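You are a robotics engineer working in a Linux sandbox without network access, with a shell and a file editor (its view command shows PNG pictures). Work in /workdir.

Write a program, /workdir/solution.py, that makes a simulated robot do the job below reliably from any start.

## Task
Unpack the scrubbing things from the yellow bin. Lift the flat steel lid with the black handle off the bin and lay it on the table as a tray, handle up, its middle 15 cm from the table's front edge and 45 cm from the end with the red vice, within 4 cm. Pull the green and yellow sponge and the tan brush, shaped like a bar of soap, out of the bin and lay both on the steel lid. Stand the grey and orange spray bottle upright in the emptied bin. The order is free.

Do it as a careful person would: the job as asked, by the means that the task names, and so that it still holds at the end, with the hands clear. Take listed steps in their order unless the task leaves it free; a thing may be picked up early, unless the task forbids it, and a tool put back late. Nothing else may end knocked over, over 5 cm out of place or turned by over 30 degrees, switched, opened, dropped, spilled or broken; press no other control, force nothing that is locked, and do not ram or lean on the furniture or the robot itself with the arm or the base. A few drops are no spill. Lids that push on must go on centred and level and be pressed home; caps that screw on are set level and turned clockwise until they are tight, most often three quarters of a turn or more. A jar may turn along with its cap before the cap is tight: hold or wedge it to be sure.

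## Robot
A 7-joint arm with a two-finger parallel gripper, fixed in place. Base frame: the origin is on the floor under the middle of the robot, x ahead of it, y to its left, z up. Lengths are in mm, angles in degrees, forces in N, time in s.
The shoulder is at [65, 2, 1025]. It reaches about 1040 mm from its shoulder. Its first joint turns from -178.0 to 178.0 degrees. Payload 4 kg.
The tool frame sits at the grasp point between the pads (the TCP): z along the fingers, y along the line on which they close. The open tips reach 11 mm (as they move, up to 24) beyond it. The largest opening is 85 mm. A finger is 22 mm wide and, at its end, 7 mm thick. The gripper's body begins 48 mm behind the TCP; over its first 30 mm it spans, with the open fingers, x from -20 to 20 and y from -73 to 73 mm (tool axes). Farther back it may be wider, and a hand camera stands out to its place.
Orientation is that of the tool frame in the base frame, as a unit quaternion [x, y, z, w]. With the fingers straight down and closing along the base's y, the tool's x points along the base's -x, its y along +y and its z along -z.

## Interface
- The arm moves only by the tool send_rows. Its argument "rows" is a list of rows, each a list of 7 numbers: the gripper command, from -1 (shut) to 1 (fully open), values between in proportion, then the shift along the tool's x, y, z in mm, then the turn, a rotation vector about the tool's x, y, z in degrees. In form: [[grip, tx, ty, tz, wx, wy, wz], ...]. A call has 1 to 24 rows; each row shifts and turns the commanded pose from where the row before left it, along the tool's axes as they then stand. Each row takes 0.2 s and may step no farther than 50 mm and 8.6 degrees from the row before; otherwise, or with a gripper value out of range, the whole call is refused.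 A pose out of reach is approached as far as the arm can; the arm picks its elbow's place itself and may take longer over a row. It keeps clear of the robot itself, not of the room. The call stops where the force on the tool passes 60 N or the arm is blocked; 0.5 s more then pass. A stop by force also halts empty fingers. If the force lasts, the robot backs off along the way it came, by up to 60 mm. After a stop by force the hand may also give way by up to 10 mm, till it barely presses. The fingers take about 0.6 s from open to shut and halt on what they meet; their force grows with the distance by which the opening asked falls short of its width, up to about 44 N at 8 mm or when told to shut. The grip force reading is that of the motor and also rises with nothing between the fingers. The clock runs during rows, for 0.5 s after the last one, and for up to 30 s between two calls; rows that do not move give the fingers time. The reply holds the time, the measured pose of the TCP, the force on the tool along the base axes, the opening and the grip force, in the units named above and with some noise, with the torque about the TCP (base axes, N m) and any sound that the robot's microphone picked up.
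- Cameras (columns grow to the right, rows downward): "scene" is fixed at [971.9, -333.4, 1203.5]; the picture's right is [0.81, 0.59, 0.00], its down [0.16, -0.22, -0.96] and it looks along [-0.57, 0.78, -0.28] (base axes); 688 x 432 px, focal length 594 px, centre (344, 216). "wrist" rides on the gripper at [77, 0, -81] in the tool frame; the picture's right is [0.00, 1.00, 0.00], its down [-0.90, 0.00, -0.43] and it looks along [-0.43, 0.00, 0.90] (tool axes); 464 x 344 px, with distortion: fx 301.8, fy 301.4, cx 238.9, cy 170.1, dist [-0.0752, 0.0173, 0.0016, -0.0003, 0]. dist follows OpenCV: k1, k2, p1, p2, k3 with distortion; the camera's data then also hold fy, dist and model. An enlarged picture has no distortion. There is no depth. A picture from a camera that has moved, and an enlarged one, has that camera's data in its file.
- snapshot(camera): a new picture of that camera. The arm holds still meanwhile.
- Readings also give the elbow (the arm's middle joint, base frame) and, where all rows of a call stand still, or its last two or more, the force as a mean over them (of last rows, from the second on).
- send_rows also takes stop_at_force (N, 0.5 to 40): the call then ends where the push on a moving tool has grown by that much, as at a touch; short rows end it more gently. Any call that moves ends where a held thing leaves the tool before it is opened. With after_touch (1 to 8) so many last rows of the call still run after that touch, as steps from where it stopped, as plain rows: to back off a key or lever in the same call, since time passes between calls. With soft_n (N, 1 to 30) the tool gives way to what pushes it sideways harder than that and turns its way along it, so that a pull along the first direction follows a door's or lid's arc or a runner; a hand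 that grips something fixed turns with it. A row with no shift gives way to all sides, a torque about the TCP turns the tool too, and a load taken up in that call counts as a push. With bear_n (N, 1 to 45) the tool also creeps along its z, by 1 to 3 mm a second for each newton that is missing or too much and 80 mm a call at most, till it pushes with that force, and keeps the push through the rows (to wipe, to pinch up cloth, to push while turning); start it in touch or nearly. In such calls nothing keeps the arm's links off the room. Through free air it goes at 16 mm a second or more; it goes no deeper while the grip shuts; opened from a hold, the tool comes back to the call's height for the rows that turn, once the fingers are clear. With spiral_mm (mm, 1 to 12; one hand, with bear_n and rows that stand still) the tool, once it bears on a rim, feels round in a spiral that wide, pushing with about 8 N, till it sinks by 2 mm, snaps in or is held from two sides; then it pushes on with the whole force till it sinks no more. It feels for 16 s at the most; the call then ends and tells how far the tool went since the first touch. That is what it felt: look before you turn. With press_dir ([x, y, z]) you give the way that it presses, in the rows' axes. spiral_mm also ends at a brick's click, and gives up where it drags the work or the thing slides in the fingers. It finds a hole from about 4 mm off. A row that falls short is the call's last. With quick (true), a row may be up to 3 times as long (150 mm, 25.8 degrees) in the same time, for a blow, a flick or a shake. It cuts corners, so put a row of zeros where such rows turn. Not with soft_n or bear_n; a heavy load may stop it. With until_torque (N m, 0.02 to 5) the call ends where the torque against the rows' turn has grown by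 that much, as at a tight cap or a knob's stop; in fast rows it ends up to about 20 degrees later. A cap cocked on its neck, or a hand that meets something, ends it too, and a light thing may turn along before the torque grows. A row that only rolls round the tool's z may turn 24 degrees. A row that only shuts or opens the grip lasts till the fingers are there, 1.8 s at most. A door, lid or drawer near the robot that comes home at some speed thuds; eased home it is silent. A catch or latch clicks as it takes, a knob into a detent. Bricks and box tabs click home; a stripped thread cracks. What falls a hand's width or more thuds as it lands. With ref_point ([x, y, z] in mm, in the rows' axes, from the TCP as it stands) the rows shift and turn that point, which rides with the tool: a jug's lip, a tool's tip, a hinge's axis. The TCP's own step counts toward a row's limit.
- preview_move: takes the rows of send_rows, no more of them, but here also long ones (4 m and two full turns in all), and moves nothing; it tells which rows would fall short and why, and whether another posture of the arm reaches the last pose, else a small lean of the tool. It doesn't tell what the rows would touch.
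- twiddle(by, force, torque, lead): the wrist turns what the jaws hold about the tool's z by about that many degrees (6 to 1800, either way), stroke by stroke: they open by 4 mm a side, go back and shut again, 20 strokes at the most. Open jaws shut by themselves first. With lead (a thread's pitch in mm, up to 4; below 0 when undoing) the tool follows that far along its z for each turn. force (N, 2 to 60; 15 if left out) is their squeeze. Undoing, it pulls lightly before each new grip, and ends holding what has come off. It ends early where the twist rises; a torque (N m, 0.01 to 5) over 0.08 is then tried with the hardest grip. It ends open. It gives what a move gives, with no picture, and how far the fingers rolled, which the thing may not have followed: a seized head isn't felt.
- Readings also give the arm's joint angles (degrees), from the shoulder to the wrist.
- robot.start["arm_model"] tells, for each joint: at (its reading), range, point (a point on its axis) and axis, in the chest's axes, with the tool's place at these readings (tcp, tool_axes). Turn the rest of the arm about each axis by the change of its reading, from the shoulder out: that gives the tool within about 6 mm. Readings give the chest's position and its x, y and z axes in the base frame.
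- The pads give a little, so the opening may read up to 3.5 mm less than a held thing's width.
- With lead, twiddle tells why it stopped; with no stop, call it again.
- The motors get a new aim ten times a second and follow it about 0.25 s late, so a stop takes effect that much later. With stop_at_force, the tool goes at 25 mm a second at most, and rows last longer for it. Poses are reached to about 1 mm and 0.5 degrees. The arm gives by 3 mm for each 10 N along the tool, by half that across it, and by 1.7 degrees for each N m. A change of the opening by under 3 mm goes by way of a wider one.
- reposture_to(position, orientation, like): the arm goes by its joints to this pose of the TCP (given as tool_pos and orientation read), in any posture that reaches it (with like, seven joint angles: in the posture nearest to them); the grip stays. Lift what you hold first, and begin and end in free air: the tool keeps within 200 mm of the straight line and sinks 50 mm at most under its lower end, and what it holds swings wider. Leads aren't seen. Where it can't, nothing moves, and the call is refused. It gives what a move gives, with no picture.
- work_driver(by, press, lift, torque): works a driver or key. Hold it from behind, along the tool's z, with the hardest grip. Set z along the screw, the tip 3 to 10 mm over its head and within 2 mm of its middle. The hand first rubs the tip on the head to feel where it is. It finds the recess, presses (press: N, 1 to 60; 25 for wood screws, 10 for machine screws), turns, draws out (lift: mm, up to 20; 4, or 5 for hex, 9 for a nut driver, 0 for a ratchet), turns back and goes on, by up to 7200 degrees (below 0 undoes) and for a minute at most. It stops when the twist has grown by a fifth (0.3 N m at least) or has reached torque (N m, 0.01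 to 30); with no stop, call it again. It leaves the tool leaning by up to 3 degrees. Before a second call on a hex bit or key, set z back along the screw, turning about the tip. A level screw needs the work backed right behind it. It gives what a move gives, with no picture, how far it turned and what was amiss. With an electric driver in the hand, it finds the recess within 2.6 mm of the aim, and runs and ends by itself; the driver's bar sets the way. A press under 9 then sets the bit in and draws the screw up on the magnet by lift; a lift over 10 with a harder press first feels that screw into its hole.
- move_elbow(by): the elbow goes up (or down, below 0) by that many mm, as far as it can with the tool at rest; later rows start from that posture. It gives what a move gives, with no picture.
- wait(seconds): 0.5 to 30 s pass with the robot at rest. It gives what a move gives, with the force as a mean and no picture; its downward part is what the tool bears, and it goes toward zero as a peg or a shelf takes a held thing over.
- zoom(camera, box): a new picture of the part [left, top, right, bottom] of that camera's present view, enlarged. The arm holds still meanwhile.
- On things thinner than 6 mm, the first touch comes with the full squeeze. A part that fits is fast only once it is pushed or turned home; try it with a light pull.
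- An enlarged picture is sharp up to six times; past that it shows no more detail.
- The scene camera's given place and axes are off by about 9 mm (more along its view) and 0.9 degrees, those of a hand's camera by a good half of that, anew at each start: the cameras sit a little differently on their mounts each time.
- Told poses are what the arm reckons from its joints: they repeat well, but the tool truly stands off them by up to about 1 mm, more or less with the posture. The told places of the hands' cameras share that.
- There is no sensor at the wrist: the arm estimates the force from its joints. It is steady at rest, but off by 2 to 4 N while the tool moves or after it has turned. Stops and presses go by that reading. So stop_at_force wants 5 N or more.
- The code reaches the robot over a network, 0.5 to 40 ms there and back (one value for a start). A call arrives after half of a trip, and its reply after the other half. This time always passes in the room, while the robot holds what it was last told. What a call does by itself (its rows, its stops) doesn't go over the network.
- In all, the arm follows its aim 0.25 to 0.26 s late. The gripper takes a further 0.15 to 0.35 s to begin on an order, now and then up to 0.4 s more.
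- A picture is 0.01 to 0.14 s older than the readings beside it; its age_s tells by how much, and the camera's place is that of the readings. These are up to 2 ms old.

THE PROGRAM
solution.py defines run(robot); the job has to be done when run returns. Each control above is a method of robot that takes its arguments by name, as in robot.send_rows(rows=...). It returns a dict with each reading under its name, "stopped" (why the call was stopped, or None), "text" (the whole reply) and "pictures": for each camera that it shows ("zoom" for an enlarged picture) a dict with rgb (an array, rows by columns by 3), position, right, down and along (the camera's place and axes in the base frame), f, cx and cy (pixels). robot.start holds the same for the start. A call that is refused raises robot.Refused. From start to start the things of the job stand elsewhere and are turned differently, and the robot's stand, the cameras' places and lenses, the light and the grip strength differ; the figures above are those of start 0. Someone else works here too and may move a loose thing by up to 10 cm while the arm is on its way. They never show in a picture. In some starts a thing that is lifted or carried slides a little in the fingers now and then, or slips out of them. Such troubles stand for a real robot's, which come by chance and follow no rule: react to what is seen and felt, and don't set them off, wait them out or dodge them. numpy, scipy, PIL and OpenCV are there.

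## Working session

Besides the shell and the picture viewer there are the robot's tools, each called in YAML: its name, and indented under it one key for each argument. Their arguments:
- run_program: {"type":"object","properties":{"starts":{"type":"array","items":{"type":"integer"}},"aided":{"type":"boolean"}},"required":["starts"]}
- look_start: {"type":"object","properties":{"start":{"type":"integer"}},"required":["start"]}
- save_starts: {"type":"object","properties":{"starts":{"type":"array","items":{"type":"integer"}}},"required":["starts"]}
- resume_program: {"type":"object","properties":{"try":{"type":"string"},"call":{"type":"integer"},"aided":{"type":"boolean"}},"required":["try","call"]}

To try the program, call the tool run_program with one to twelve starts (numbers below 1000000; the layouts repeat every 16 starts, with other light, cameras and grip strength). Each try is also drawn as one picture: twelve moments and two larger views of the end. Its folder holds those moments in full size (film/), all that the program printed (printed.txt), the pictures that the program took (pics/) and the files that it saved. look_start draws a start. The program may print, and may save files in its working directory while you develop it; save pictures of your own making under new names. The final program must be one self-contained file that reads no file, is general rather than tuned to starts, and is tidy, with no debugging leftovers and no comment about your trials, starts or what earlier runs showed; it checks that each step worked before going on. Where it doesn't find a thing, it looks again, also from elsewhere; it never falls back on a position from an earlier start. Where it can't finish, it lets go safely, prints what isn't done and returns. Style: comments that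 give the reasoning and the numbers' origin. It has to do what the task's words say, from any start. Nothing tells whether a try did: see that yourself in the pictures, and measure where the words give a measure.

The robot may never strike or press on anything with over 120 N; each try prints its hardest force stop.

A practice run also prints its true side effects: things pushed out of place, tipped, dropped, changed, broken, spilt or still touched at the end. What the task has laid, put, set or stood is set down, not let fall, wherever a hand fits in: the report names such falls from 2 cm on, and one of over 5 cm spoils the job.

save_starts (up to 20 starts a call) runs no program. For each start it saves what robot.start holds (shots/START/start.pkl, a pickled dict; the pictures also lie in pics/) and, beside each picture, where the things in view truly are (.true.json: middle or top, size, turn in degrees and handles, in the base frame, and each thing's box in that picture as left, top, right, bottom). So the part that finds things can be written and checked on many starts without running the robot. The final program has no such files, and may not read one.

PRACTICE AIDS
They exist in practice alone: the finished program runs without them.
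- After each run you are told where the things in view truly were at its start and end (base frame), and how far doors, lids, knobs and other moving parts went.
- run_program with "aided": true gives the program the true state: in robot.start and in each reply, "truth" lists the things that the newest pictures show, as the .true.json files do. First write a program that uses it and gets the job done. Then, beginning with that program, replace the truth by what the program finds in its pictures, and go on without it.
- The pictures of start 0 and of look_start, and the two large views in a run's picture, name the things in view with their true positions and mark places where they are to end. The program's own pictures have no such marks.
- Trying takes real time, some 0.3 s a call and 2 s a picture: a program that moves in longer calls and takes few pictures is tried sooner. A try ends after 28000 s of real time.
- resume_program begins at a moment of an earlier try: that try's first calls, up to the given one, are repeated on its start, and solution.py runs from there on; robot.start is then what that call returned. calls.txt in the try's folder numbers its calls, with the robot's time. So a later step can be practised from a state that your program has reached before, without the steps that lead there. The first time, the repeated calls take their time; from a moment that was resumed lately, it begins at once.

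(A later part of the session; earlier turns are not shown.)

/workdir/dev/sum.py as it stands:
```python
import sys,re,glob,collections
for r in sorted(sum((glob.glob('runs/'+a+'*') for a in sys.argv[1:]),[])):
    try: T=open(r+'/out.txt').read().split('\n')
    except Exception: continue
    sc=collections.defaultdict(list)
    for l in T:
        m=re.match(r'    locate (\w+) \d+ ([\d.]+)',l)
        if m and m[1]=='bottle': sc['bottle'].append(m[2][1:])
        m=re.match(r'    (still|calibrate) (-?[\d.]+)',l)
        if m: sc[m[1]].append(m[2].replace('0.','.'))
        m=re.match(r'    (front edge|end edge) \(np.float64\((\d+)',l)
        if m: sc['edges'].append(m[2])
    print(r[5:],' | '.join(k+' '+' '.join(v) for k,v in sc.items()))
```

run_program:
  starts: [1,2,3,5,6,7,9,10]
  aided: true

```text
start 1: the program ran to its end; ended at 292 s after 139 calls; force stops 0; side effects: none; picture: runs/013_start1/film.png
truly, at the start (base frame, mm): bath lid middle [318.0, 466.0, 901.0], turned -137.0 degrees; table front strip top [445.0, 304.0, 760.0], turned -45.0 degrees; degreaser spray middle [562.0, 306.0, 872.0], turned 11.0 degrees; degreaser spray trigger middle [532.0, 300.0, 940.0], turned to -0.0 degrees (shut 0.0, open 20.0); parts bin middle [307.0, 456.0, 822.0], turned -47.0 degrees; hollow-ended pulley middle [593.0, 451.0, 790.0], turned to 0.0 degrees (shut 0.0, open 360.0); brushed motor middle [498.0, 525.0, 779.0], turned 136.0 degrees; five-way motor plug middle [585.0, 421.0, 764.0], turned 32.0 degrees; motor lead middle [609.0, 405.0, 766.0]; ferrite-lead round stepper motor middle [594.0, 452.0, 770.0], turned -46.0 degrees; pinion middle [652.0, 399.0, 790.0], turned to -0.0 degrees (shut 0.0, open 360.0)
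truly, at the end (base frame, mm): bath lid middle [147.0, 622.0, 776.0], turned 137.0 degrees; table front strip top [445.0, 304.0, 760.0], turned -45.0 degrees; sponge middle [70.0, 666.0, 782.0]; parts brush middle [185.0, 660.0, 783.0], turned 137.0 degrees; degreaser spray middle [301.0, 450.0, 876.0], turned 42.0 degrees; degreaser spray trigger middle [279.0, 429.0, 944.0], turned to -0.0 degrees (shut 0.0, open 20.0); parts bin middle [307.0, 456.0, 822.0], turned -47.0 degrees
truly, parts that move: degreaser spray trigger turns from 0 (shut) to 20 (open) degrees: -0 at the start, -0 to -0 on the way, -0 at the end; hollow-ended pulley turns from 0 (shut) to 360 (open) degrees: 0 at the start, 0 to 0 on the way, 0 at the end; pinion turns from 0 (shut) to 360 (open) degrees: -0 at the start, -0 to -0 on the way, -0 at the end; motor bell turns from 0 (shut) to 360 (open) degrees: 0.1 at the start, 0.1 to 0.1 on the way, 0.1 at the end; brass gear turns from 0 (shut) to 360 (open) degrees: 0 at the start, 0 to 0 on the way, 0 at the end; large flanged pulley turns from 0 (shut) to 360 (open) degrees: 0 at the start, 0 to 0 on the way, 0 at the end; vice jaw slides from 0 (shut) to 80 (open) mm: 0 at the start, 0 to 0 on the way, 0 at the end; pinion turns from 0 (shut) to 360 (open) degrees: -0 at the start, -0 to -0 on the way, -0 at the end
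SHORT [ 154.4  378.8 1090.1] [26.5 53.   0. ] [ 196.6  356.4 1088.9] [43.5 52.8 -0.4] time_s: 292.4 tool_pos: [196.6, 356.4, 1088.9] orientation: [0.831, 0.333, 0.414, -0.162] contact_force: [-1.1, -1.9, -0.6] wrist_torque: [0.35, -0.27, -0.18] gripper_width: 85.3 finger_force: 0.2 joint angles: [-55.3, 10.5, -156.4, 131.1, 70.5, 49.9, -101.8] elbow: [88.0, -71.0, 1438.9] out of reac
Done: the lid is on the table with the brush and the sponge on it, and the bottle stands in the bin.
GOAL [159.7 611.1] true [155. 622.]

start 2: the program ran to its end; ended at 345 s after 133 calls; force stops 0; side effects: none; picture: runs/013_start2/film.png
truly, at the start (base frame, mm): bath lid middle [459.0, 362.0, 901.0], turned -139.0 degrees; sponge middle [414.0, 322.0, 780.0]; degreaser spray middle [596.0, 273.0, 872.0], turned -175.0 degrees; degreaser spray trigger middle [627.0, 276.0, 940.0], turned to -0.0 degrees (shut 0.0, open 20.0)
truly, at the end (base frame, mm): bath lid middle [191.0, 654.0, 776.0], turned -44.0 degrees; table front strip top [481.0, 340.0, 760.0], turned -45.0 degrees; sponge middle [390.0, 348.0, 780.0]; parts brush middle [437.0, 458.0, 781.0], turned -139.0 degrees; degreaser spray middle [596.0, 273.0, 872.0], turned -175.0 degrees; motor bin top [423.0, 378.0, 764.0], turned -48.0 degrees; degreaser spray trigger middle [627.0, 276.0, 940.0], turned to -0.0 degrees (shut 0.0, open 20.0); parts bin middle [423.0, 378.0, 822.0], turned -48.0 degrees; brushed motor middle [533.0, 561.0, 779.0], turned 136.0 degrees; hollow-ended pulley middle [629.0, 486.0, 790.0], turned to 0.0 degrees (shut 0.0, open 360.0); five-way motor plug middle [620.0, 457.0, 764.0], turned 32.0 degrees
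truly, parts that move: degreaser spray trigger turns from 0 (shut) to 20 (open) degrees: -0 at the start, -0 to -0 on the way, -0 at the end; hollow-ended pulley turns from 0 (shut) to 360 (open) degrees: 0 at the start, 0 to 0 on the way, 0 at the end; pinion turns from 0 (shut) to 360 (open) degrees: -0 at the start, -0 to -0 on the way, -0 at the end; pinion turns from 0 (shut) to 360 (open) degrees: -0 at the start, -0 to -0 on the way, -0 at the end; pinion turns from 0 (shut) to 360 (open) degrees: -0 at the start, -0 to -0 on the way, -0 at the end; pinion turns from 0 (shut) to 360 (open) degrees: -0 at the start, -0 to -0 on the way, -0 at the end; brass gear turns from 0 (shut) to 360 (open) degrees: 0 at the start, 0 to 0 on the way, 0 at the end; motor bell turns from 0 (shut) to 360 (open) degrees: 0.1 at the start, 0.1 to 0.1 on the way, 0.1 at the end
250. ] [88. 48.  0.] [ 188.6  346.6 1250. ] [69.6 48.2  0. ] time_s: 17.0 tool_pos: [188.6, 346.6, 1250.0] orientation: [0.75, 0.521, 0.335, -0.233] contact_force: [-1.6, 2.3, -2.8] wrist_torque: [0.08, 0.05, -0.32] gripper_width: 85.1 finger_force: 0.0 joint angles: [128.4, 49.8, 161.7, 106.1, -72.0, 117.5, 71.5] elbow: [-125.7, 264.0, 1294.9] out of reach, 
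Looking again: the hand met something above the brush.
Looking again: the hand cannot get at the brush.
Looking again: the hand cannot get at the brush.
Looking again: the hand met something above the brush.
Stopped: the brush would not go to its place. Not done or not checked: brush, sponge, bottle.
GOAL [191.5 653.2] true [191. 658.]

start 3: the program ran to its end; ended at 293 s after 143 calls; force stops 0; side effects: none; picture: runs/013_start3/film.png
truly, at the start (base frame, mm): bath lid middle [535.0, 384.0, 901.0], turned 137.0 degrees; table front strip top [516.0, 304.0, 760.0], turned -45.0 degrees; sponge middle [491.0, 424.0, 780.0]; parts brush middle [564.0, 356.0, 781.0], turned 137.0 degrees; degreaser spray middle [751.0, 57.0, 872.0], turned -135.0 degrees
truly, at the end (base frame, mm): bath lid middle [227.0, 620.0, 776.0], turned 135.0 degrees; table front strip top [516.0, 304.0, 760.0], turned -45.0 degrees; sponge middle [145.0, 668.0, 782.0]; parts brush middle [264.0, 655.0, 783.0], turned 135.0 degrees; degreaser spray middle [529.0, 401.0, 876.0], turned -133.0 degrees; motor bin top [524.0, 394.0, 764.0], turned -133.0 degrees; degreaser spray trigger middle [550.0, 424.0, 944.0], turned to -0.0 degrees (shut 0.0, open 20.0); parts bin middle [524.0, 394.0, 822.0], turned -133.0 degrees; brushed motor middle [569.0, 525.0, 779.0], turned 136.0 degrees; phase wire middle [521.0, 564.0, 767.0]; phase wire middle [518.0, 567.0, 766.0]; phase wire middle [514.0, 571.0, 765.0]; brushless motor middle [546.0, 592.0, 775.0], turned -138.0 degrees; motor bell middle [535.0, 605.0, 774.0], turned to 0.1 degrees (shut 0.0, open 360.0); hollow-ended pulley middle [664.0, 450.0, 790.0], turned to 0.0 degrees (shut 0.0, open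 360.0); six-pin plug middle [571.0, 586.0, 764.0], turned 16.0 degrees
truly, parts that move: degreaser spray trigger turns from 0 (shut) to 20 (open) degrees: -0 at the start, -0 to -0 on the way, -0 at the end; hollow-ended pulley turns from 0 (shut) to 360 (open) degrees: 0 at the start, 0 to 0 on the way, 0 at the end; pinion turns from 0 (shut) to 360 (open) degrees: -0 at the start, -0 to -0 on the way, -0 at the end; pinion turns from 0 (shut) to 360 (open) degrees: -0 at the start, -0 to -0 on the way, -0 at the end; pinion turns from 0 (shut) to 360 (open) degrees: -0 at the start, -0 to -0 on the way, -0 at the end; pinion turns from 0 (shut) to 360 (open) degrees: -0 at the start, -0 to -0 on the way, -0 at the end; brass gear turns from 0 (shut) to 360 (open) degrees: 0 at the start, 0 to 0 on the way, 0 at the end; motor bell turns from 0 (shut) to 360 (open) degrees: 0.1 at the start, 0.1 to 0.1 on the way, 0.1 at the end
Done: the lid is on the table with the brush and the sponge on it, and the bottle stands in the bin.
GOAL [226.6 620.2] true [226. 622.]

start 5: the program ran to its end; ended at 294 s after 140 calls; force stops 0; side effects: none; picture: runs/013_start5/film.png
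truly, at the start (base frame, mm): bath lid middle [486.0, 358.0, 901.0], turned -41.0 degrees; sponge middle [531.0, 318.0, 780.0]; parts brush middle [456.0, 384.0, 781.0], turned -41.0 degrees; degreaser spray middle [799.0, 93.0, 872.0], turned 172.0 degrees
truly, at the end (base frame, mm): bath lid middle [256.0, 659.0, 776.0], turned -45.0 degrees; sponge middle [333.0, 617.0, 782.0]; parts brush middle [220.0, 621.0, 783.0], turned -45.0 degrees; degreaser spray middle [507.0, 343.0, 876.0], turned 140.0 degrees; degreaser spray trigger middle [530.0, 323.0, 944.0], turned to -0.0 degrees (shut 0.0, open 20.0); parts bin middle [498.0, 348.0, 822.0], turned 49.0 degrees
truly, parts that move: degreaser spray trigger turns from 0 (shut) to 20 (open) degrees: -0 at the start, -0 to -0 on the way, -0 at the end; hollow-ended pulley turns from 0 (shut) to 360 (open) degrees: 0 at the start, 0 to 0 on the way, 0 at the end; pinion turns from 0 (shut) to 360 (open) degrees: -0 at the start, -0 to -0 on the way, -0 at the end; motor bell turns from 0 (shut) to 360 (open) degrees: 0.1 at the start, 0.1 to 0.1 on the way, 0.1 at the end; large flanged pulley turns from 0 (shut) to 360 (open) degrees: 0 at the start, 0 to 0 on the way, 0 at the end; vice jaw slides from 0 (shut) to 80 (open) mm: 0 at the start, 0 to 0 on the way, 0 at the end; pinion turns from 0 (shut) to 360 (open) degrees: -0 at the start, -0 to -0 on the way, -0 at the end; pinion turns from 0 (shut) to 360 (open) degrees: -0 at the start, -0 to -0 on the way, -0 at the end
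SHORT [  73.3  379.8 1250. ] [88. 48.  0.] [ 188.   347.7 1250.8] [69.7 47.8 -0.1] time_s: 18.7 tool_pos: [188.0, 347.7, 1250.8] orientation: [0.75, 0.523, 0.333, -0.231] contact_force: [-0.6, 0.2, 3.5] wrist_torque: [-0.55, -0.39, -0.29] gripper_width: 85.1 finger_force: 0.0 joint angles: [128.7, 49.6, 161.4, 105.6, -71.9, 117.4, 71.2] elbow: [-127.0, 262.0, 1296.1] out of reach,
Done: the lid is on the table with the brush and the sponge on it, and the bottle stands in the bin.
GOAL [255.1 659.9] true [261. 658.]

start 6: the program ran to its end; ended at 300 s after 141 calls; force stops 0; side effects: none; picture: runs/013_start6/film.png
truly, at the start (base frame, mm): bath lid middle [334.0, 475.0, 901.0], turned -126.0 degrees; table front strip top [481.0, 340.0, 760.0], turned -45.0 degrees; sponge middle [299.0, 426.0, 780.0]; degreaser spray middle [805.0, 131.0, 872.0], turned -162.0 degrees; parts bin middle [325.0, 463.0, 822.0], turned -36.0 degrees
truly, at the end (base frame, mm): bath lid middle [184.0, 669.0, 776.0], turned -45.0 degrees; table front strip top [481.0, 340.0, 760.0], turned -45.0 degrees; sponge middle [264.0, 644.0, 782.0]; parts brush middle [147.0, 634.0, 783.0], turned -45.0 degrees; degreaser spray middle [329.0, 467.0, 876.0], turned -126.0 degrees; degreaser spray trigger middle [347.0, 491.0, 944.0], turned to -0.0 degrees (shut 0.0, open 20.0); parts bin middle [325.0, 463.0, 822.0], turned -36.0 degrees
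truly, parts that move: motor bell turns from 0 (shut) to 360 (open) degrees: 0.1 at the start, 0.1 to 0.1 on the way, 0.1 at the end; hollow-ended pulley turns from 0 (shut) to 360 (open) degrees: 0 at the start, 0 to 0 on the way, 0 at the end; brass gear turns from 0 (shut) to 360 (open) degrees: 0 at the start, 0 to 0 on the way, 0 at the end; large flanged pulley turns from 0 (shut) to 360 (open) degrees: 0 at the start, 0 to 0 on the way, 0 at the end; vice jaw slides from 0 (shut) to 80 (open) mm: 0 at the start, 0 to 0 on the way, 0 at the end; degreaser spray trigger turns from 0 (shut) to 20 (open) degrees: -0 at the start, -0 to -0 on the way, -0 at the end; tester speed dial turns from 0 (shut) to 120 (open) degrees: 0 at the start, 0 to 0 on the way, 0 at the end; tester power key slides from 0 (shut) to 2 (open) mm: -0 at the start, -0 to -0 on the way, -0 at the end
_torque: [0.26, -0.04, -0.02] gripper_width: 7.6 finger_force: 31.1 joint angles: [71.1, 24.0, 3.2, 38.2, -1.2, 117.4, 12.3] elbow: [121.0, 160.1, 1409.1] out of reach, approa
SHORT [ 169.1  387.7 1090.1] [25.2 53.   0. ] [ 205.2  366.4 1090.4] [40.2 52.7 -0.1] time_s: 299.8 tool_pos: [205.2, 366.4, 1090.4] orientation: [0.841, 0.308, 0.417, -0.152] contact_force: [1.0, 0.9, 0.1] wrist_torque: [0.06, 0.11, 0.18] gripper_width: 85.1 finger_force: 0.2 joint angles: [28.7, -15.1, -56.6, 127.7, 50.1, 32.3, -85.2] elbow: [-37.0, -61.9, 1430.0] out of reach, app
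Done: the lid is on the table with the brush and the sponge on it, and the bottle stands in the bin.
GOAL [191.1 661.5] true [191. 658.]

start 7: the program ran to its end; ended at 309 s after 145 calls; force stops 0; side effects: none; picture: runs/013_start7/film.png
truly, at the start (base frame, mm): bath lid middle [365.0, 314.0, 901.0], turned 32.0 degrees; sponge middle [416.0, 346.0, 780.0]; parts brush middle [331.0, 293.0, 781.0], turned 32.0 degrees; degreaser spray middle [628.0, 100.0, 872.0], turned 108.0 degrees; parts bin middle [378.0, 322.0, 822.0], turned 122.0 degrees
truly, at the end (base frame, mm): bath lid middle [156.0, 617.0, 776.0], turned 136.0 degrees; table front strip top [445.0, 304.0, 760.0], turned -45.0 degrees; sponge middle [71.0, 664.0, 782.0]; parts brush middle [192.0, 653.0, 783.0], turned -44.0 degrees; degreaser spray middle [381.0, 318.0, 876.0], turned 122.0 degrees; motor bin top [378.0, 322.0, 764.0], turned 122.0 degrees; degreaser spray trigger middle [397.0, 292.0, 944.0], turned to -0.0 degrees (shut 0.0, open 20.0); parts bin middle [378.0, 322.0, 822.0], turned 122.0 degrees
truly, parts that move: degreaser spray trigger turns from 0 (shut) to 20 (open) degrees: -0 at the start, -0 to -0 on the way, -0 at the end; hollow-ended pulley turns from 0 (shut) to 360 (open) degrees: 0 at the start, 0 to 0 on the way, 0 at the end; pinion turns from 0 (shut) to 360 (open) degrees: -0 at the start, -0 to -0 on the way, -0 at the end; motor bell turns from 0 (shut) to 360 (open) degrees: 0.1 at the start, 0.1 to 0.1 on the way, 0.1 at the end; large flanged pulley turns from 0 (shut) to 360 (open) degrees: 0 at the start, 0 to 0 on the way, 0 at the end; vice jaw slides from 0 (shut) to 80 (open) mm: 0 at the start, 0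 to 0 on the way, 0 at the end; pinion turns from 0 (shut) to 360 (open) degrees: -0 at the start, -0 to -0 on the way, -0 at the end; pinion turns from 0 (shut) to 360 (open) degrees: -0 at the start, -0 to -0 on the way, -0 at the end
SHORT [ 209.2  291.3 1090.1] [10.4 53.   0. ] [ 246.5  253.7 1090.3] [29.3 52.9 -0.4] time_s: 309.1 tool_pos: [246.5, 253.7, 1090.3] orientation: [0.866, 0.228, 0.432, -0.11] contact_force: [3.6, 0.5, 1.6] wrist_torque: [0.02, 0.5, 0.31] gripper_width: 85.3 finger_force: 0.1 joint angles: [-5.0, -49.6, -37.3, 136.1, -40.1, 35.3, 16.4] elbow: [-261.9, 20.9, 1294.7] out of reach, appro
Done: the lid is on the table with the brush and the sponge on it, and the bottle stands in the bin.
GOAL [156.6 615.3] true [155. 622.]

start 9: the program ran to its end; ended at 302 s after 147 calls; force stops 0; side effects: none; picture: runs/013_start9/film.png
truly, at the start (base frame, mm): bath lid middle [393.0, 340.0, 901.0], turned -39.0 degrees; sponge middle [440.0, 302.0, 780.0]; parts brush middle [362.0, 365.0, 781.0], turned -39.0 degrees; degreaser spray middle [611.0, 59.0, 872.0], turned 143.0 degrees
truly, at the end (base frame, mm): bath lid middle [156.0, 623.0, 776.0], turned -46.0 degrees; table front strip top [445.0, 304.0, 760.0], turned -45.0 degrees; sponge middle [235.0, 579.0, 782.0]; parts brush middle [119.0, 588.0, 783.0], turned -45.0 degrees; degreaser spray middle [379.0, 352.0, 876.0], turned 142.0 degrees; degreaser spray trigger middle [403.0, 333.0, 944.0], turned to -0.0 degrees (shut 0.0, open 20.0); parts bin middle [405.0, 330.0, 822.0], turned 51.0 degrees
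truly, parts that move: degreaser spray trigger turns from 0 (shut) to 20 (open) degrees: -0 at the start, -0 to -0 on the way, -0 at the end; hollow-ended pulley turns from 0 (shut) to 360 (open) degrees: 0 at the start, 0 to 0 on the way, 0 at the end; pinion turns from 0 (shut) to 360 (open) degrees: -0 at the start, -0 to -0 on the way, -0 at the end; pinion turns from 0 (shut) to 360 (open) degrees: -0 at the start, -0 to -0 on the way, -0 at the end; pinion turns from 0 (shut) to 360 (open) degrees: -0 at the start, -0 to -0 on the way, -0 at the end; motor bell turns from 0 (shut) to 360 (open) degrees: 0.1 at the start, 0.1 to 0.1 on the way, 0.1 at the end; brass gear turns from 0 (shut) to 360 (open) degrees: 0 at the start, 0 to 0 on the way, 0 at the end; large flanged pulley turns from 0 (shut) to 360 (open) degrees: 0 at the start, 0 to 0 on the way, 0 at the end
torque: [-0.25, -0.44, -0.36] gripper_width: 85.2 finger_force: 0.1 joint angles: [-89.5, -14.3, -175.1, 78.6, -4.2, 50.6, 5.1] elbow: [41.1, 104.1, 1431.9] out of reach, appr
SHORT [ 209.   316.2 1090.1] [13.5 53.   0. ] [ 243.6  285.7 1088.9] [29.6 53.2 -0.2] time_s: 302.3 tool_pos: [243.6, 285.7, 1088.9] orientation: [0.864, 0.229, 0.433, -0.113] contact_force: [2.5, -2.8, 0.8] wrist_torque: [0.39, 0.27, 0.11] gripper_width: 85.2 finger_force: 0.1 joint angles: [-68.2, -81.1, -7.6, 134.4, -68.6, 111.3, 60.2] elbow: [-99.9, 384.0, 1089.0] out of reach, a
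Done: the lid is on the table with the brush and the sponge on it, and the bottle stands in the bin.
GOAL [155.8 623. ] true [155. 622.]

start 10: the program ran to its end; ended at 390 s after 194 calls; force stops 0; side effects: none; picture: runs/013_start10/film.png
truly, at the start (base frame, mm): bath lid middle [369.0, 404.0, 901.0], turned -19.0 degrees; parts brush middle [331.0, 417.0, 781.0], turned -19.0 degrees; degreaser spray middle [627.0, 230.0, 872.0], turned -141.0 degrees; parts bin middle [383.0, 399.0, 822.0], turned 71.0 degrees
truly, at the end (base frame, mm): bath lid middle [154.0, 684.0, 776.0], turned -44.0 degrees; table front strip top [445.0, 375.0, 760.0], turned -45.0 degrees; sponge middle [223.0, 617.0, 782.0]; parts brush middle [118.0, 648.0, 783.0], turned -44.0 degrees; degreaser spray middle [386.0, 401.0, 876.0], turned -109.0 degrees; degreaser spray trigger middle [396.0, 430.0, 944.0], turned to -0.0 degrees (shut 0.0, open 20.0); parts bin middle [383.0, 399.0, 822.0], turned 71.0 degrees
truly, parts that move: degreaser spray trigger turns from 0 (shut) to 20 (open) degrees: -0 at the start, -0 to -0 on the way, -0 at the end; hollow-ended pulley turns from 0 (shut) to 360 (open) degrees: 0 at the start, 0 to 0 on the way, 0 at the end; pinion turns from 0 (shut) to 360 (open) degrees: -0 at the start, -0 to -0 on the way, -0 at the end; motor bell turns from 0 (shut) to 360 (open) degrees: 0.1 at the start, 0.1 to 0.1 on the way, 0.1 at the end; brass gear turns from 0 (shut) to 360 (open) degrees: 0 at the start, 0 to 0 on the way, 0 at the end; large flanged pulley turns from 0 (shut) to 360 (open) degrees: 0 at the start, 0 to 0 on the way, 0 at the end; vice jaw slides from 0 (shut) to 80 (open) mm: 0 at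 the start, 0 to 0 on the way, 0 at the end; vice screw bar turns from 0 (shut) to 200 (open) degrees: 0 at the start, 0 to 0 on the way, 0 at the end
ld thing left the tool; the commanded pose is now the measured one.
Looking again: stopped in row 11: the held thing left the tool; the commanded pose is now the measured one.
SHORT [ 220.3  351.7 1090.1] [15.8 53.   0. ] [ 230.   344.  1089.6] [20.4 53.1 -0.2] time_s: 390.3 tool_pos: [230.0, 344.0, 1089.6] orientation: [0.88, 0.159, 0.44, -0.078] contact_force: [0.0, -1.3, 0.6] wrist_torque: [0.06, -0.04, 0.02] gripper_width: 85.2 finger_force: 0.1 joint angles: [-64.8, -0.5, -163.0, 122.2, 61.9, 62.2, -111.3] elbow: [41.1, -3.2, 1445.9] out of reach, app
Done: the lid is on the table with the brush and the sponge on it, and the bottle stands in the bin.
GOAL [154.3 684.6] true [156. 693.]
```

```bash
cd /workdir; python3 dev/sum.py 013; grep -h "SHORT" runs/013*/out.txt | sed 's/time_s.*joint angles/J/' | cut -c1-260; grep -v "pic \|open_to\|find/look" runs/013_start2/out.txt | sed -n '28,140p' | cut -c1-190
```

```text
013_start1 calibrate .82 | edges 1041 371 327 | bottle .33 .46 .44 .06 .39 .38 .32 | still .44 .38 .63 .81 .32 .30
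013_start10 calibrate .84 | edges 936 511 400 | bottle .00 .53 .49 .14 .08 .43 .41 .38 .38 .33 | still .49 .47 .65 .75 .61 .62 .30 .28 .29 .25
013_start2 calibrate .91 | edges 1392 712 404 | bottle .00 .53 .46 .16 .14 .42 | still .43 .44 .62 .44
013_start3 calibrate .94 | edges 1022 917 382 | bottle .47 .50 .13 .07 .06 .46 .46 .29 | still .48 .41 .60 .75 .50 .36 .35
013_start5 calibrate .92 | edges 1078 585 443 | bottle .00 .50 .43 .15 .07 .43 .42 .38 | still .43 .35 .63 .71 .40 .42 .46
013_start6 calibrate .85 | edges 768 456 418 | bottle .44 .47 .19 .07 .41 .42 .32 | still .43 .37 .68 .86 .54 .34 .34
013_start7 calibrate .86 | edges 1363 756 402 | bottle .45 .57 .42 .07 .07 .48 .46 .34 | still .37 .33 .78 .59 .87 .65 .34 .30
013_start9 calibrate .83 | edges 1385 595 393 | bottle .00 .61 .51 .15 .07 .51 .50 .40 | still .48 .39 .65 .63 .37 .43 .39
SHORT [ 154.4  378.8 1090.1] [26.5 53.   0. ] [ 196.6  356.4 1088.9] [43.5 52.8 -0.4] J: [-55.3, 10.5, -156.4, 131.1, 70.5, 49.9, -101.8] elbow: [88.0, -71.0, 1438.9] out of reac
SHORT [ 220.3  351.7 1090.1] [15.8 53.   0. ] [ 230.   344.  1089.6] [20.4 53.1 -0.2] J: [-64.8, -0.5, -163.0, 122.2, 61.9, 62.2, -111.3] elbow: [41.1, -3.2, 1445.9] out of reach, app
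SHORT [ 153.7  368.3 1250. ] [75.7 48.   0. ] [ 188.3  346.7 1250. ] [69.5 48.2 -0.1] J: [128.4, 49.9, 161.8, 106.1, -72.0, 117.6, 71.4] elbow: [-127.3, 264.2, 1294.0] out of reach, 
SHORT [  73.3  379.8 1250. ] [88. 48.  0.] [ 188.6  346.6 1250. ] [69.6 48.2  0. ] J: [128.4, 49.8, 161.7, 106.1, -72.0, 117.5, 71.5] elbow: [-125.7, 264.0, 1294.9] out of reach, 
SHORT [  73.3  379.8 1250. ] [88. 48.  0.] [ 188.   347.7 1250.8] [69.7 47.8 -0.1] J: [128.7, 49.6, 161.4, 105.6, -71.9, 117.4, 71.2] elbow: [-127.0, 262.0, 1296.1] out of reach,
SHORT [ 256.8  468.5 1234.2] [67.2 18.   0. ] [ 207.   444.7 1238.4] [72.9 26.3  0.6] J: [77.8, 3.2, 8.0, 73.8, -2.3, 76.7, 2.9] elbow: [70.0, 23.0, 1445.0] out of reach, approached as 
SHORT [ 184.   668.6 1248.5] [134.5   0.    0. ] [ 216.6  424.1 1246.5] [81.   0.4 -0.5] J: [71.1, 24.0, 3.2, 38.2, -1.2, 117.4, 12.3] elbow: [121.0, 160.1, 1409.1] out of reach, approa
SHORT [ 169.1  387.7 1090.1] [25.2 53.   0. ] [ 205.2  366.4 1090.4] [40.2 52.7 -0.1] J: [28.7, -15.1, -56.6, 127.7, 50.1, 32.3, -85.2] elbow: [-37.0, -61.9, 1430.0] out of reach, app
SHORT [ 209.2  291.3 1090.1] [10.4 53.   0. ] [ 246.5  253.7 1090.3] [29.3 52.9 -0.4] J: [-5.0, -49.6, -37.3, 136.1, -40.1, 35.3, 16.4] elbow: [-261.9, 20.9, 1294.7] out of reach, appro
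SHORT [ -18.4  619.1 1195.8] [97.2 46.   0. ] [  59.   602.6 1168.5] [89.7 36.7 -0.1] J: [-89.5, -14.3, -175.1, 78.6, -4.2, 50.6, 5.1] elbow: [41.1, 104.1, 1431.9] out of reach, appr
SHORT [ 209.   316.2 1090.1] [13.5 53.   0. ] [ 243.6  285.7 1088.9] [29.6 53.2 -0.2] J: [-68.2, -81.1, -7.6, 134.4, -68.6, 111.3, 60.2] elbow: [-99.9, 384.0, 1089.0] out of reach, a
    locate bottle 762 0.42 (array([585.5, 272.3]), 3.6) true ([596.0, 273.0, 872.0], -175.0)
    locate lid 885 0.97 (array([457.3, 361.2]), 41.5) true ([459.0, 362.0, 901.0], -139.0)
    locate lid 760 0.15 (array([623.3, 444.8]), 128.8) true ([459.0, 362.0, 901.0], -139.0)
  #34 t=68.7 take/travel [458.1, 361.4, 976.8] F [-0.1, 0.9, -0.4] w 85.1 0.0 [ 78  59  92  74 -60 100  41]  
    still 0.43 [0. 0. 0.] 0.0
  #37 t=72.0 take/feel [457.3, 361.0, 956.3] F [-0.3, -1.3, 0.2] w 45.2 0.1 [ 78  60  91  76 -61  98  42]  
    still 0.44 [0. 0. 0.] 0.0
  #39 t=74.5 take/feel [457.6, 361.3, 918.1] F [0.3, 0.5, -0.3] w 45.2 0.0 [ 79  63  90  80 -63  94  44]  
  #42 t=79.1 carry [456.9, 360.7, 958.6] F [0.2, 0.8, -2.5] w 7.6 37.7 [ 79  60  92  76 -61  98  42]  
      truth bath lid [458.0, 362.0, 901.0] -> [458.0, 362.0, 941.0] -138.0 0 rel [  1.   1. -18.]
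  #43 t=80.7 carry [457.3, 361.9, 977.7] F [-1.1, 1.5, -3.7] w 7.6 37.4 [ 78  59  93  74 -61 100  41]  
      truth bath lid [458.0, 362.0, 941.0] -> [458.0, 363.0, 960.0] -139.0 1 rel [  1.   1. -18.]
  #44 t=85.4 carry/travel [191.5, 652.8, 976.2] F [-0.2, 0.1, -3.2] w 7.6 37.4 [ 92  64  73  28 -63 106  72]  
      truth bath lid [458.0, 363.0, 960.0] -> [190.0, 654.0, 953.0] -45.0 0 rel [ -2.   1. -23.]
  #45 t=87.3 carry/travel [191.6, 653.4, 893.1] F [0.4, -0.5, -2.6] w 7.6 37.4 [ 97  68  74  42 -63  96  79]  
      truth bath lid [190.0, 654.0, 953.0] -> [190.0, 654.0, 870.0] -44.0 0 rel [ -2.   1. -23.]
  #46 t=92.8 carry/set_down/feel [191.3, 653.2, 798.8] F [-0.2, 0.5, -0.8] w 7.6 37.4 [100  74  73  51 -67  87  84] stopped in row 24: the force on the tool changed by as much as was asked; 
      truth bath lid [190.0, 654.0, 870.0] -> [190.0, 654.0, 776.0] -44.0 0 rel [ -1.   1. -23.]
  #47 t=93.9 carry/set_down/feel [191.3, 653.3, 798.8] F [0.2, -0.6, 0.1] w 7.6 38.1 [100  74  72  51 -67  86  84] stopped in row 3: the force on the tool changed by as much as was asked; th
  #49 t=98.4  [192.8, 653.5, 964.8] F [0.3, -0.5, -0.2] w 44.8 0.1 [ 93  64  74  32 -63 104  74]  
    locate lid 885 0.21 (array([191.6, 654.5]), 134.8) true ([191.0, 654.0, 776.0], -44.0)
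    locate lid 760 0.99 (array([188.8, 653.2]), 135.8) true ([191.0, 654.0, 776.0], -44.0)
    locate brush 762 0.81 (array([487.5, 387.6]), 41.7) true ([489.0, 388.0, 781.0], -139.0)
    locate sponge 762 0.97 (array([413.1, 322.2]), 131.7) true ([414.0, 322.0, 780.0], None)
    locate bin 760 0.83 (array([445.9, 350.5]), 221.4) true ([447.0, 352.0, 822.0], -49.0)
  #55 t=112.2 take/travel [490.2, 388.4, 949.7] F [-0.4, -0.5, 1.0] w 84.7 0.0 [ 69  61  80  58 -57 101  30]  
    still 0.62 [2. 0. 0.] 0.0
  #58 t=119.5 take/feel [488.4, 387.0, 846.7] F [0.9, -0.3, 0.1] w 51.7 0.0 [ 71  68  77  67 -61  91  35]  
      truth parts brush [489.0, 388.0, 781.0] -> [474.0, 415.0, 781.0] -140.0 0 rel [-14.  28. -66.]
  #59 t=120.4 take/feel [488.1, 386.6, 838.2] F [0.3, 0.3, 0.5] w 51.7 0.0 [ 71  68  76  68 -62  90  35]  
  #61 t=122.6 take/feel [489.1, 388.5, 819.1] F [-1.2, -0.2, 0.1] w 52.1 0.2 [ 71  70  76  70 -64  88  37] stopped in row 8: the force on the tool changed by as much as was asked; the comman
  #62 t=123.7 take/feel [488.7, 388.6, 819.4] F [-0.4, 0.2, 0.6] w 52.1 0.5 [ 71  70  75  69 -63  88  36] stopped in row 3: the force on the tool changed by as much as was asked; the command
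  #64 t=127.2  [489.0, 388.1, 934.4] F [0.7, -0.6, -0.6] w 51.7 0.0 [ 70  62  79  60 -57  99  32]  
Looking again: the hand met something above the brush.
    locate lid 885 0.17 (array([206.3, 646.1]), 142.9) true ([191.0, 654.0, 776.0], -44.0)
    locate lid 760 1.00 (array([188.9, 653.2]), 135.8) true ([191.0, 654.0, 776.0], -44.0)
    locate brush 762 0.78 (array([472.4, 414.3]), 40.5) true ([475.0, 415.0, 781.0], -140.0)
    locate sponge 762 0.97 (array([412.5, 322.5]), 131.7) true ([414.0, 322.0, 780.0], None)
    locate bin 760 0.83 (array([445. , 350.3]), 221.4) true ([447.0, 352.0, 822.0], -49.0)
  #70 t=154.3 drag_clear/travel [467.1, 409.3, 953.6] F [-0.2, 0.7, 0.2] w 85.1 0.0 [ 84  39  63  93 -48  54 123]  
  #72 t=161.6 drag_clear/feel [466.3, 408.8, 850.6] F [0.6, -0.2, -0.8] w 0.0 30.6 [ 79  46  55 100 -60  42 134]  
  #73 t=163.0 drag_clear/feel [466.4, 408.0, 833.7] F [-1.5, -0.7, 0.9] w 0.0 30.7 [ 78  47  52 101 -63  40 136]  
  #74 t=165.0 drag_clear [466.9, 409.1, 821.7] F [-0.2, -0.3, -0.3] w 0.0 30.4 [ 77  48  51 101 -64  39 137] stopped in row 6: the force on the tool changed by as much as was asked; the comm
  #75 t=165.7 drag_clear [465.9, 409.0, 821.7] F [0.5, 0.1, 1.1] w 0.0 30.4 [ 77  48  51 101 -64  38 137]  
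  #76 t=168.1 drag_clear [447.1, 431.0, 821.7] F [1.9, -1.8, 5.0] w 0.0 30.2 [ 80  48  51 101 -63  37 133]  
      truth sponge [414.0, 322.0, 780.0] -> [409.0, 327.0, 780.0] None None rel [ -38. -104.  -42.]
      truth parts brush [474.0, 415.0, 781.0] -> [456.0, 437.0, 781.0] -140.0 0 rel [  9.   6. -41.]
      truth parts bin [447.0, 352.0, 822.0] -> [443.0, 357.0, 822.0] -49.0 0 rel [ -4. -74.   0.]
  #77 t=170.4  [445.7, 432.0, 933.3] F [0.2, -0.5, -0.2] w 0.0 30.4 [ 86  41  62  94 -49  51 121]  
    locate lid 885 0.23 (array([202.6, 636.4]), 137.1) true ([191.0, 654.0, 776.0], -44.0)
    locate lid 760 0.99 (array([188.6, 652.9]), 135.8) true ([191.0, 654.0, 776.0], -44.0)
    locate brush 762 0.57 (array([453.5, 434.9]), 42.3) true ([455.0, 437.0, 781.0], -140.0)
    locate sponge 762 0.97 (array([406.8, 328.1]), 132.4) true ([408.0, 328.0, 780.0], None)
    locate bin 760 0.84 (array([439.3, 356.9]), 221.6) true ([442.0, 358.0, 822.0], -49.0)
  #83 t=196.8  [410.9, 318.1, 1127.9] F [-0.1, 2.2, -0.3] w 85.1 0.0 [101  32 100  86 -43  84  38]  
Looking again: the hand cannot get at the brush.
    locate lid 885 0.19 (array([193. , 652.9]), 135.0) true ([191.0, 654.0, 776.0], -44.0)
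    locate lid 760 0.99 (array([188.4, 653.7]), 135.8) true ([191.0, 654.0, 776.0], -44.0)
    locate brush 762 0.62 (array([452.8, 434.2]), 42.3) true ([455.0, 437.0, 781.0], -140.0)
    locate sponge 762 0.97 (array([406.4, 328.5]), 132.4) true ([408.0, 328.0, 780.0], None)
    locate bin 760 0.83 (array([439.1, 356.7]), 221.6) true ([442.0, 358.0, 822.0], -49.0)
  #88 t=219.1  [403.6, 323.4, 1127.2] F [0.7, 1.2, 0.1] w 85.1 0.1 [102  32 101  87 -43  84  38]  
Looking again: the hand cannot get at the brush.
    locate lid 885 0.26 (array([206.3, 641.2]), 141.0) true ([191.0, 654.0, 776.0], -44.0)
    locate lid 760 1.00 (array([188.6, 653.2]), 135.8) true ([191.0, 654.0, 776.0], -44.0)
    locate brush 762 0.63 (array([453. , 436.2]), 42.9) true ([455.0, 437.0, 781.0], -140.0)
    locate sponge 762 0.97 (array([406.7, 328.5]), 131.7) true ([408.0, 328.0, 780.0], None)
    locate bin 760 0.84 (array([438.8, 357.1]), 221.6) true ([442.0, 358.0, 822.0], -49.0)
  #93 t=243.9 drag_clear/travel [446.9, 431.2, 952.4] F [1.5, 0.1, 2.1] w 85.1 0.1 [ 93  61  97  92 -75  81 -46]  
  #95 t=251.4 drag_clear/feel [445.5, 429.7, 850.4] F [0.5, 0.9, -0.8] w 0.0 30.2 [ 92  70  90 100 -85  74 -39]  
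  #96 t=252.8 drag_clear/feel [446.1, 429.7, 832.9] F [-0.3, 0.0, -0.6] w 0.0 30.5 [ 92  71  88 101 -87  72 -38]  
  #97 t=254.8 drag_clear [446.8, 430.7, 821.8] F [-0.3, -0.3, 1.1] w 0.0 30.5 [ 92  72  87 101 -88  71 -37] stopped in row 6: the force on the tool changed by as much as was asked; the comma
  #98 t=255.5 drag_clear [447.0, 430.9, 821.8] F [0.2, 0.2, 2.7] w 0.0 30.6 [ 92  72  87 101 -88  71 -37]  
  #99 t=257.5 drag_clear [437.9, 440.2, 821.7] F [1.9, -2.8, 4.3] w 0.0 30.1 [ 93  71  87 101 -88  71 -39]  
      truth sponge [408.0, 328.0, 780.0] -> [400.0, 337.0, 780.0] None None rel [ -38. -103.  -42.]
      truth parts brush [456.0, 438.0, 781.0] -> [448.0, 447.0, 781.0] -140.0 0 rel [ 10.   7. -41.]
      truth parts bin [442.0, 358.0, 822.0] -> [434.0, 366.0, 822.0] -49.0 0 rel [ -4. -74.   0.]
  #100 t=259.8  [435.7, 442.2, 933.2] F [0.6, 0.6, 0.0] w 0.0 31.1 [ 95  62  95  94 -76  78 -46]  
      truth sponge [400.0, 337.0, 780.0] -> [398.0, 338.0, 780.0] None None rel [ -38. -104. -153.]
      truth parts brush [448.0, 447.0, 781.0] -> [446.0, 448.0, 781.0] -140.0 0 rel [  10.    6. -152.]
      truth parts bin [434.0, 366.0, 822.0] -> [432.0, 368.0, 822.0] -49.0 0 rel [  -4.  -74. -111.]
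    locate lid 885 0.23 (array([189.8, 654.7]), 135.2) true ([191.0, 654.0, 776.0], -44.0)
    locate lid 760 0.99 (array([188.7, 652.9]), 135.8) true ([191.0, 654.0, 776.0], -44.0)
    locate brush 762 0.58 (array([444.1, 445.3]), 42.9) true ([446.0, 448.0, 781.0], -140.0)
    locate sponge 762 0.97 (array([397.7, 338.5]), 131.7) true ([398.0, 338.0, 780.0], None)
    locate bin 760 0.85 (array([430.2, 366.9]), 221.4) true ([432.0, 368.0, 822.0], -49.0)
  #106 t=288.8 drag_clear/travel [437.8, 440.8, 953.4] F [-0.2, 0.2, -0.5] w 85.1 0.1 [ 94  62  98  92 -76  81 -47]  
  #108 t=296.1 drag_clear/feel [437.5, 439.5, 849.9] F [0.7, -0.6, 0.8] w 0.0 28.1 [ 94  70  90 100 -86  74 -40]  
  #109 t=297.4 drag_clear/feel [437.1, 439.2, 833.2] F [1.1, -0.1, -1.0] w 0.0 28.0 [ 94  72  90 101 -88  73 -39]  
  #110 t=299.4 drag_clear [438.3, 439.6, 821.8] F [-0.4, 0.8, 1.2] w 0.0 28.0 [ 94  73  88 101 -89  72 -39] stopped in row 6: the force on the tool changed by as much as was asked; the comma
  #111 t=300.1 drag_clear [438.0, 440.2, 821.8] F [0.3, 0.3, 3.5] w 0.0 28.3 [ 93  72  88 101 -88  72 -39]  
  #112 t=301.9 drag_clear [428.9, 449.8, 821.7] F [1.9, -1.3, 5.1] w 0.0 28.1 [ 95  72  88 100 -88  72 -41]  
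      truth sponge [398.0, 338.0, 780.0] -> [392.0, 346.0, 780.0] None None rel [ -37. -104.  -42.]
      truth parts brush [446.0, 448.0, 781.0] -> [439.0, 457.0, 781.0] -139.0 0 rel [ 10.   7. -41.]
      truth parts bin [432.0, 368.0, 822.0] -> [425.0, 376.0, 822.0] -49.0 0 rel [ -4. -74.   0.]
  #113 t=304.2  [427.2, 451.6, 932.9] F [-0.6, -0.1, -0.6] w 0.0 28.2 [ 96  63  96  93 -76  79 -48]  
      truth sponge [392.0, 346.0, 780.0] -> [390.0, 347.0, 780.0] None None rel [ -37. -105. -153.]
      truth parts brush [439.0, 457.0, 781.0] -> [437.0, 458.0, 781.0] -139.0 0 rel [  10.    6. -152.]
      truth parts bin [425.0, 376.0, 822.0] -> [423.0, 378.0, 822.0] -48.0 0 rel [  -4.  -74. -111.]
    locate lid 885 0.25 (array([189.1, 656.3]), 134.9) true ([191.0, 654.0, 776.0], -44.0)
    locate lid 760 0.99 (array([188.7, 653.2]), 135.8) true ([191.0, 654.0, 776.0], -44.0)
    locate brush 762 0.58 (array([434.5, 456.2]), 44.2) true ([437.0, 458.0, 781.0], -139.0)
    locate sponge 762 0.97 (array([389. , 347.7]), 132.4) true ([390.0, 347.0, 780.0], None)
    locate bin 760 0.85 (array([420.7, 376.8]), 221.6) true ([423.0, 378.0, 822.0], -48.0)
  #119 t=321.1 take/travel [436.2, 461.7, 948.8] F [0.0, -2.1, 1.4] w 85.1 0.0 [ 82  62  81  59 -54  95  22]  
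    still 0.44 [ 5. -0.  0.] -2.4
  #122 t=328.1 take/feel [435.5, 461.9, 847.2] F [-0.7, 1.1, -0.9] w 52.4 0.1 [ 84  68  78  68 -58  84  25]  
  #123 t=329.1 take/feel [435.5, 461.8, 839.0] F [-0.7, -0.7, 1.0] w 52.4 0.0 [ 84  69  78  69 -59  84  25]  
  #125 t=330.3 take/feel [435.3, 462.1, 839.1] F [0.3, -0.2, 0.0] w 52.4 0.0 [ 84  69  77  70 -59  83  25] stopped in row 3: the force on the tool changed by as much as was asked; the comman
  #126 t=331.4 take/feel [434.7, 462.6, 839.0] F [-0.8, 0.7, 0.7] w 52.4 0.0 [ 84  68  77  70 -58  82  25] stopped in row 3: the force on the tool changed by as much as was asked; the comman
  #128 t=334.7  [435.4, 461.5, 935.1] F [0.1, 0.5, 1.3] w 52.4 0.1 [ 83  61  79  62 -52  92  22]  
Looking again: the hand met something above the brush.
    locate lid 885 0.24 (array([269.7, 495.5]), 74.0) true ([191.0, 654.0, 776.0], -44.0)
```

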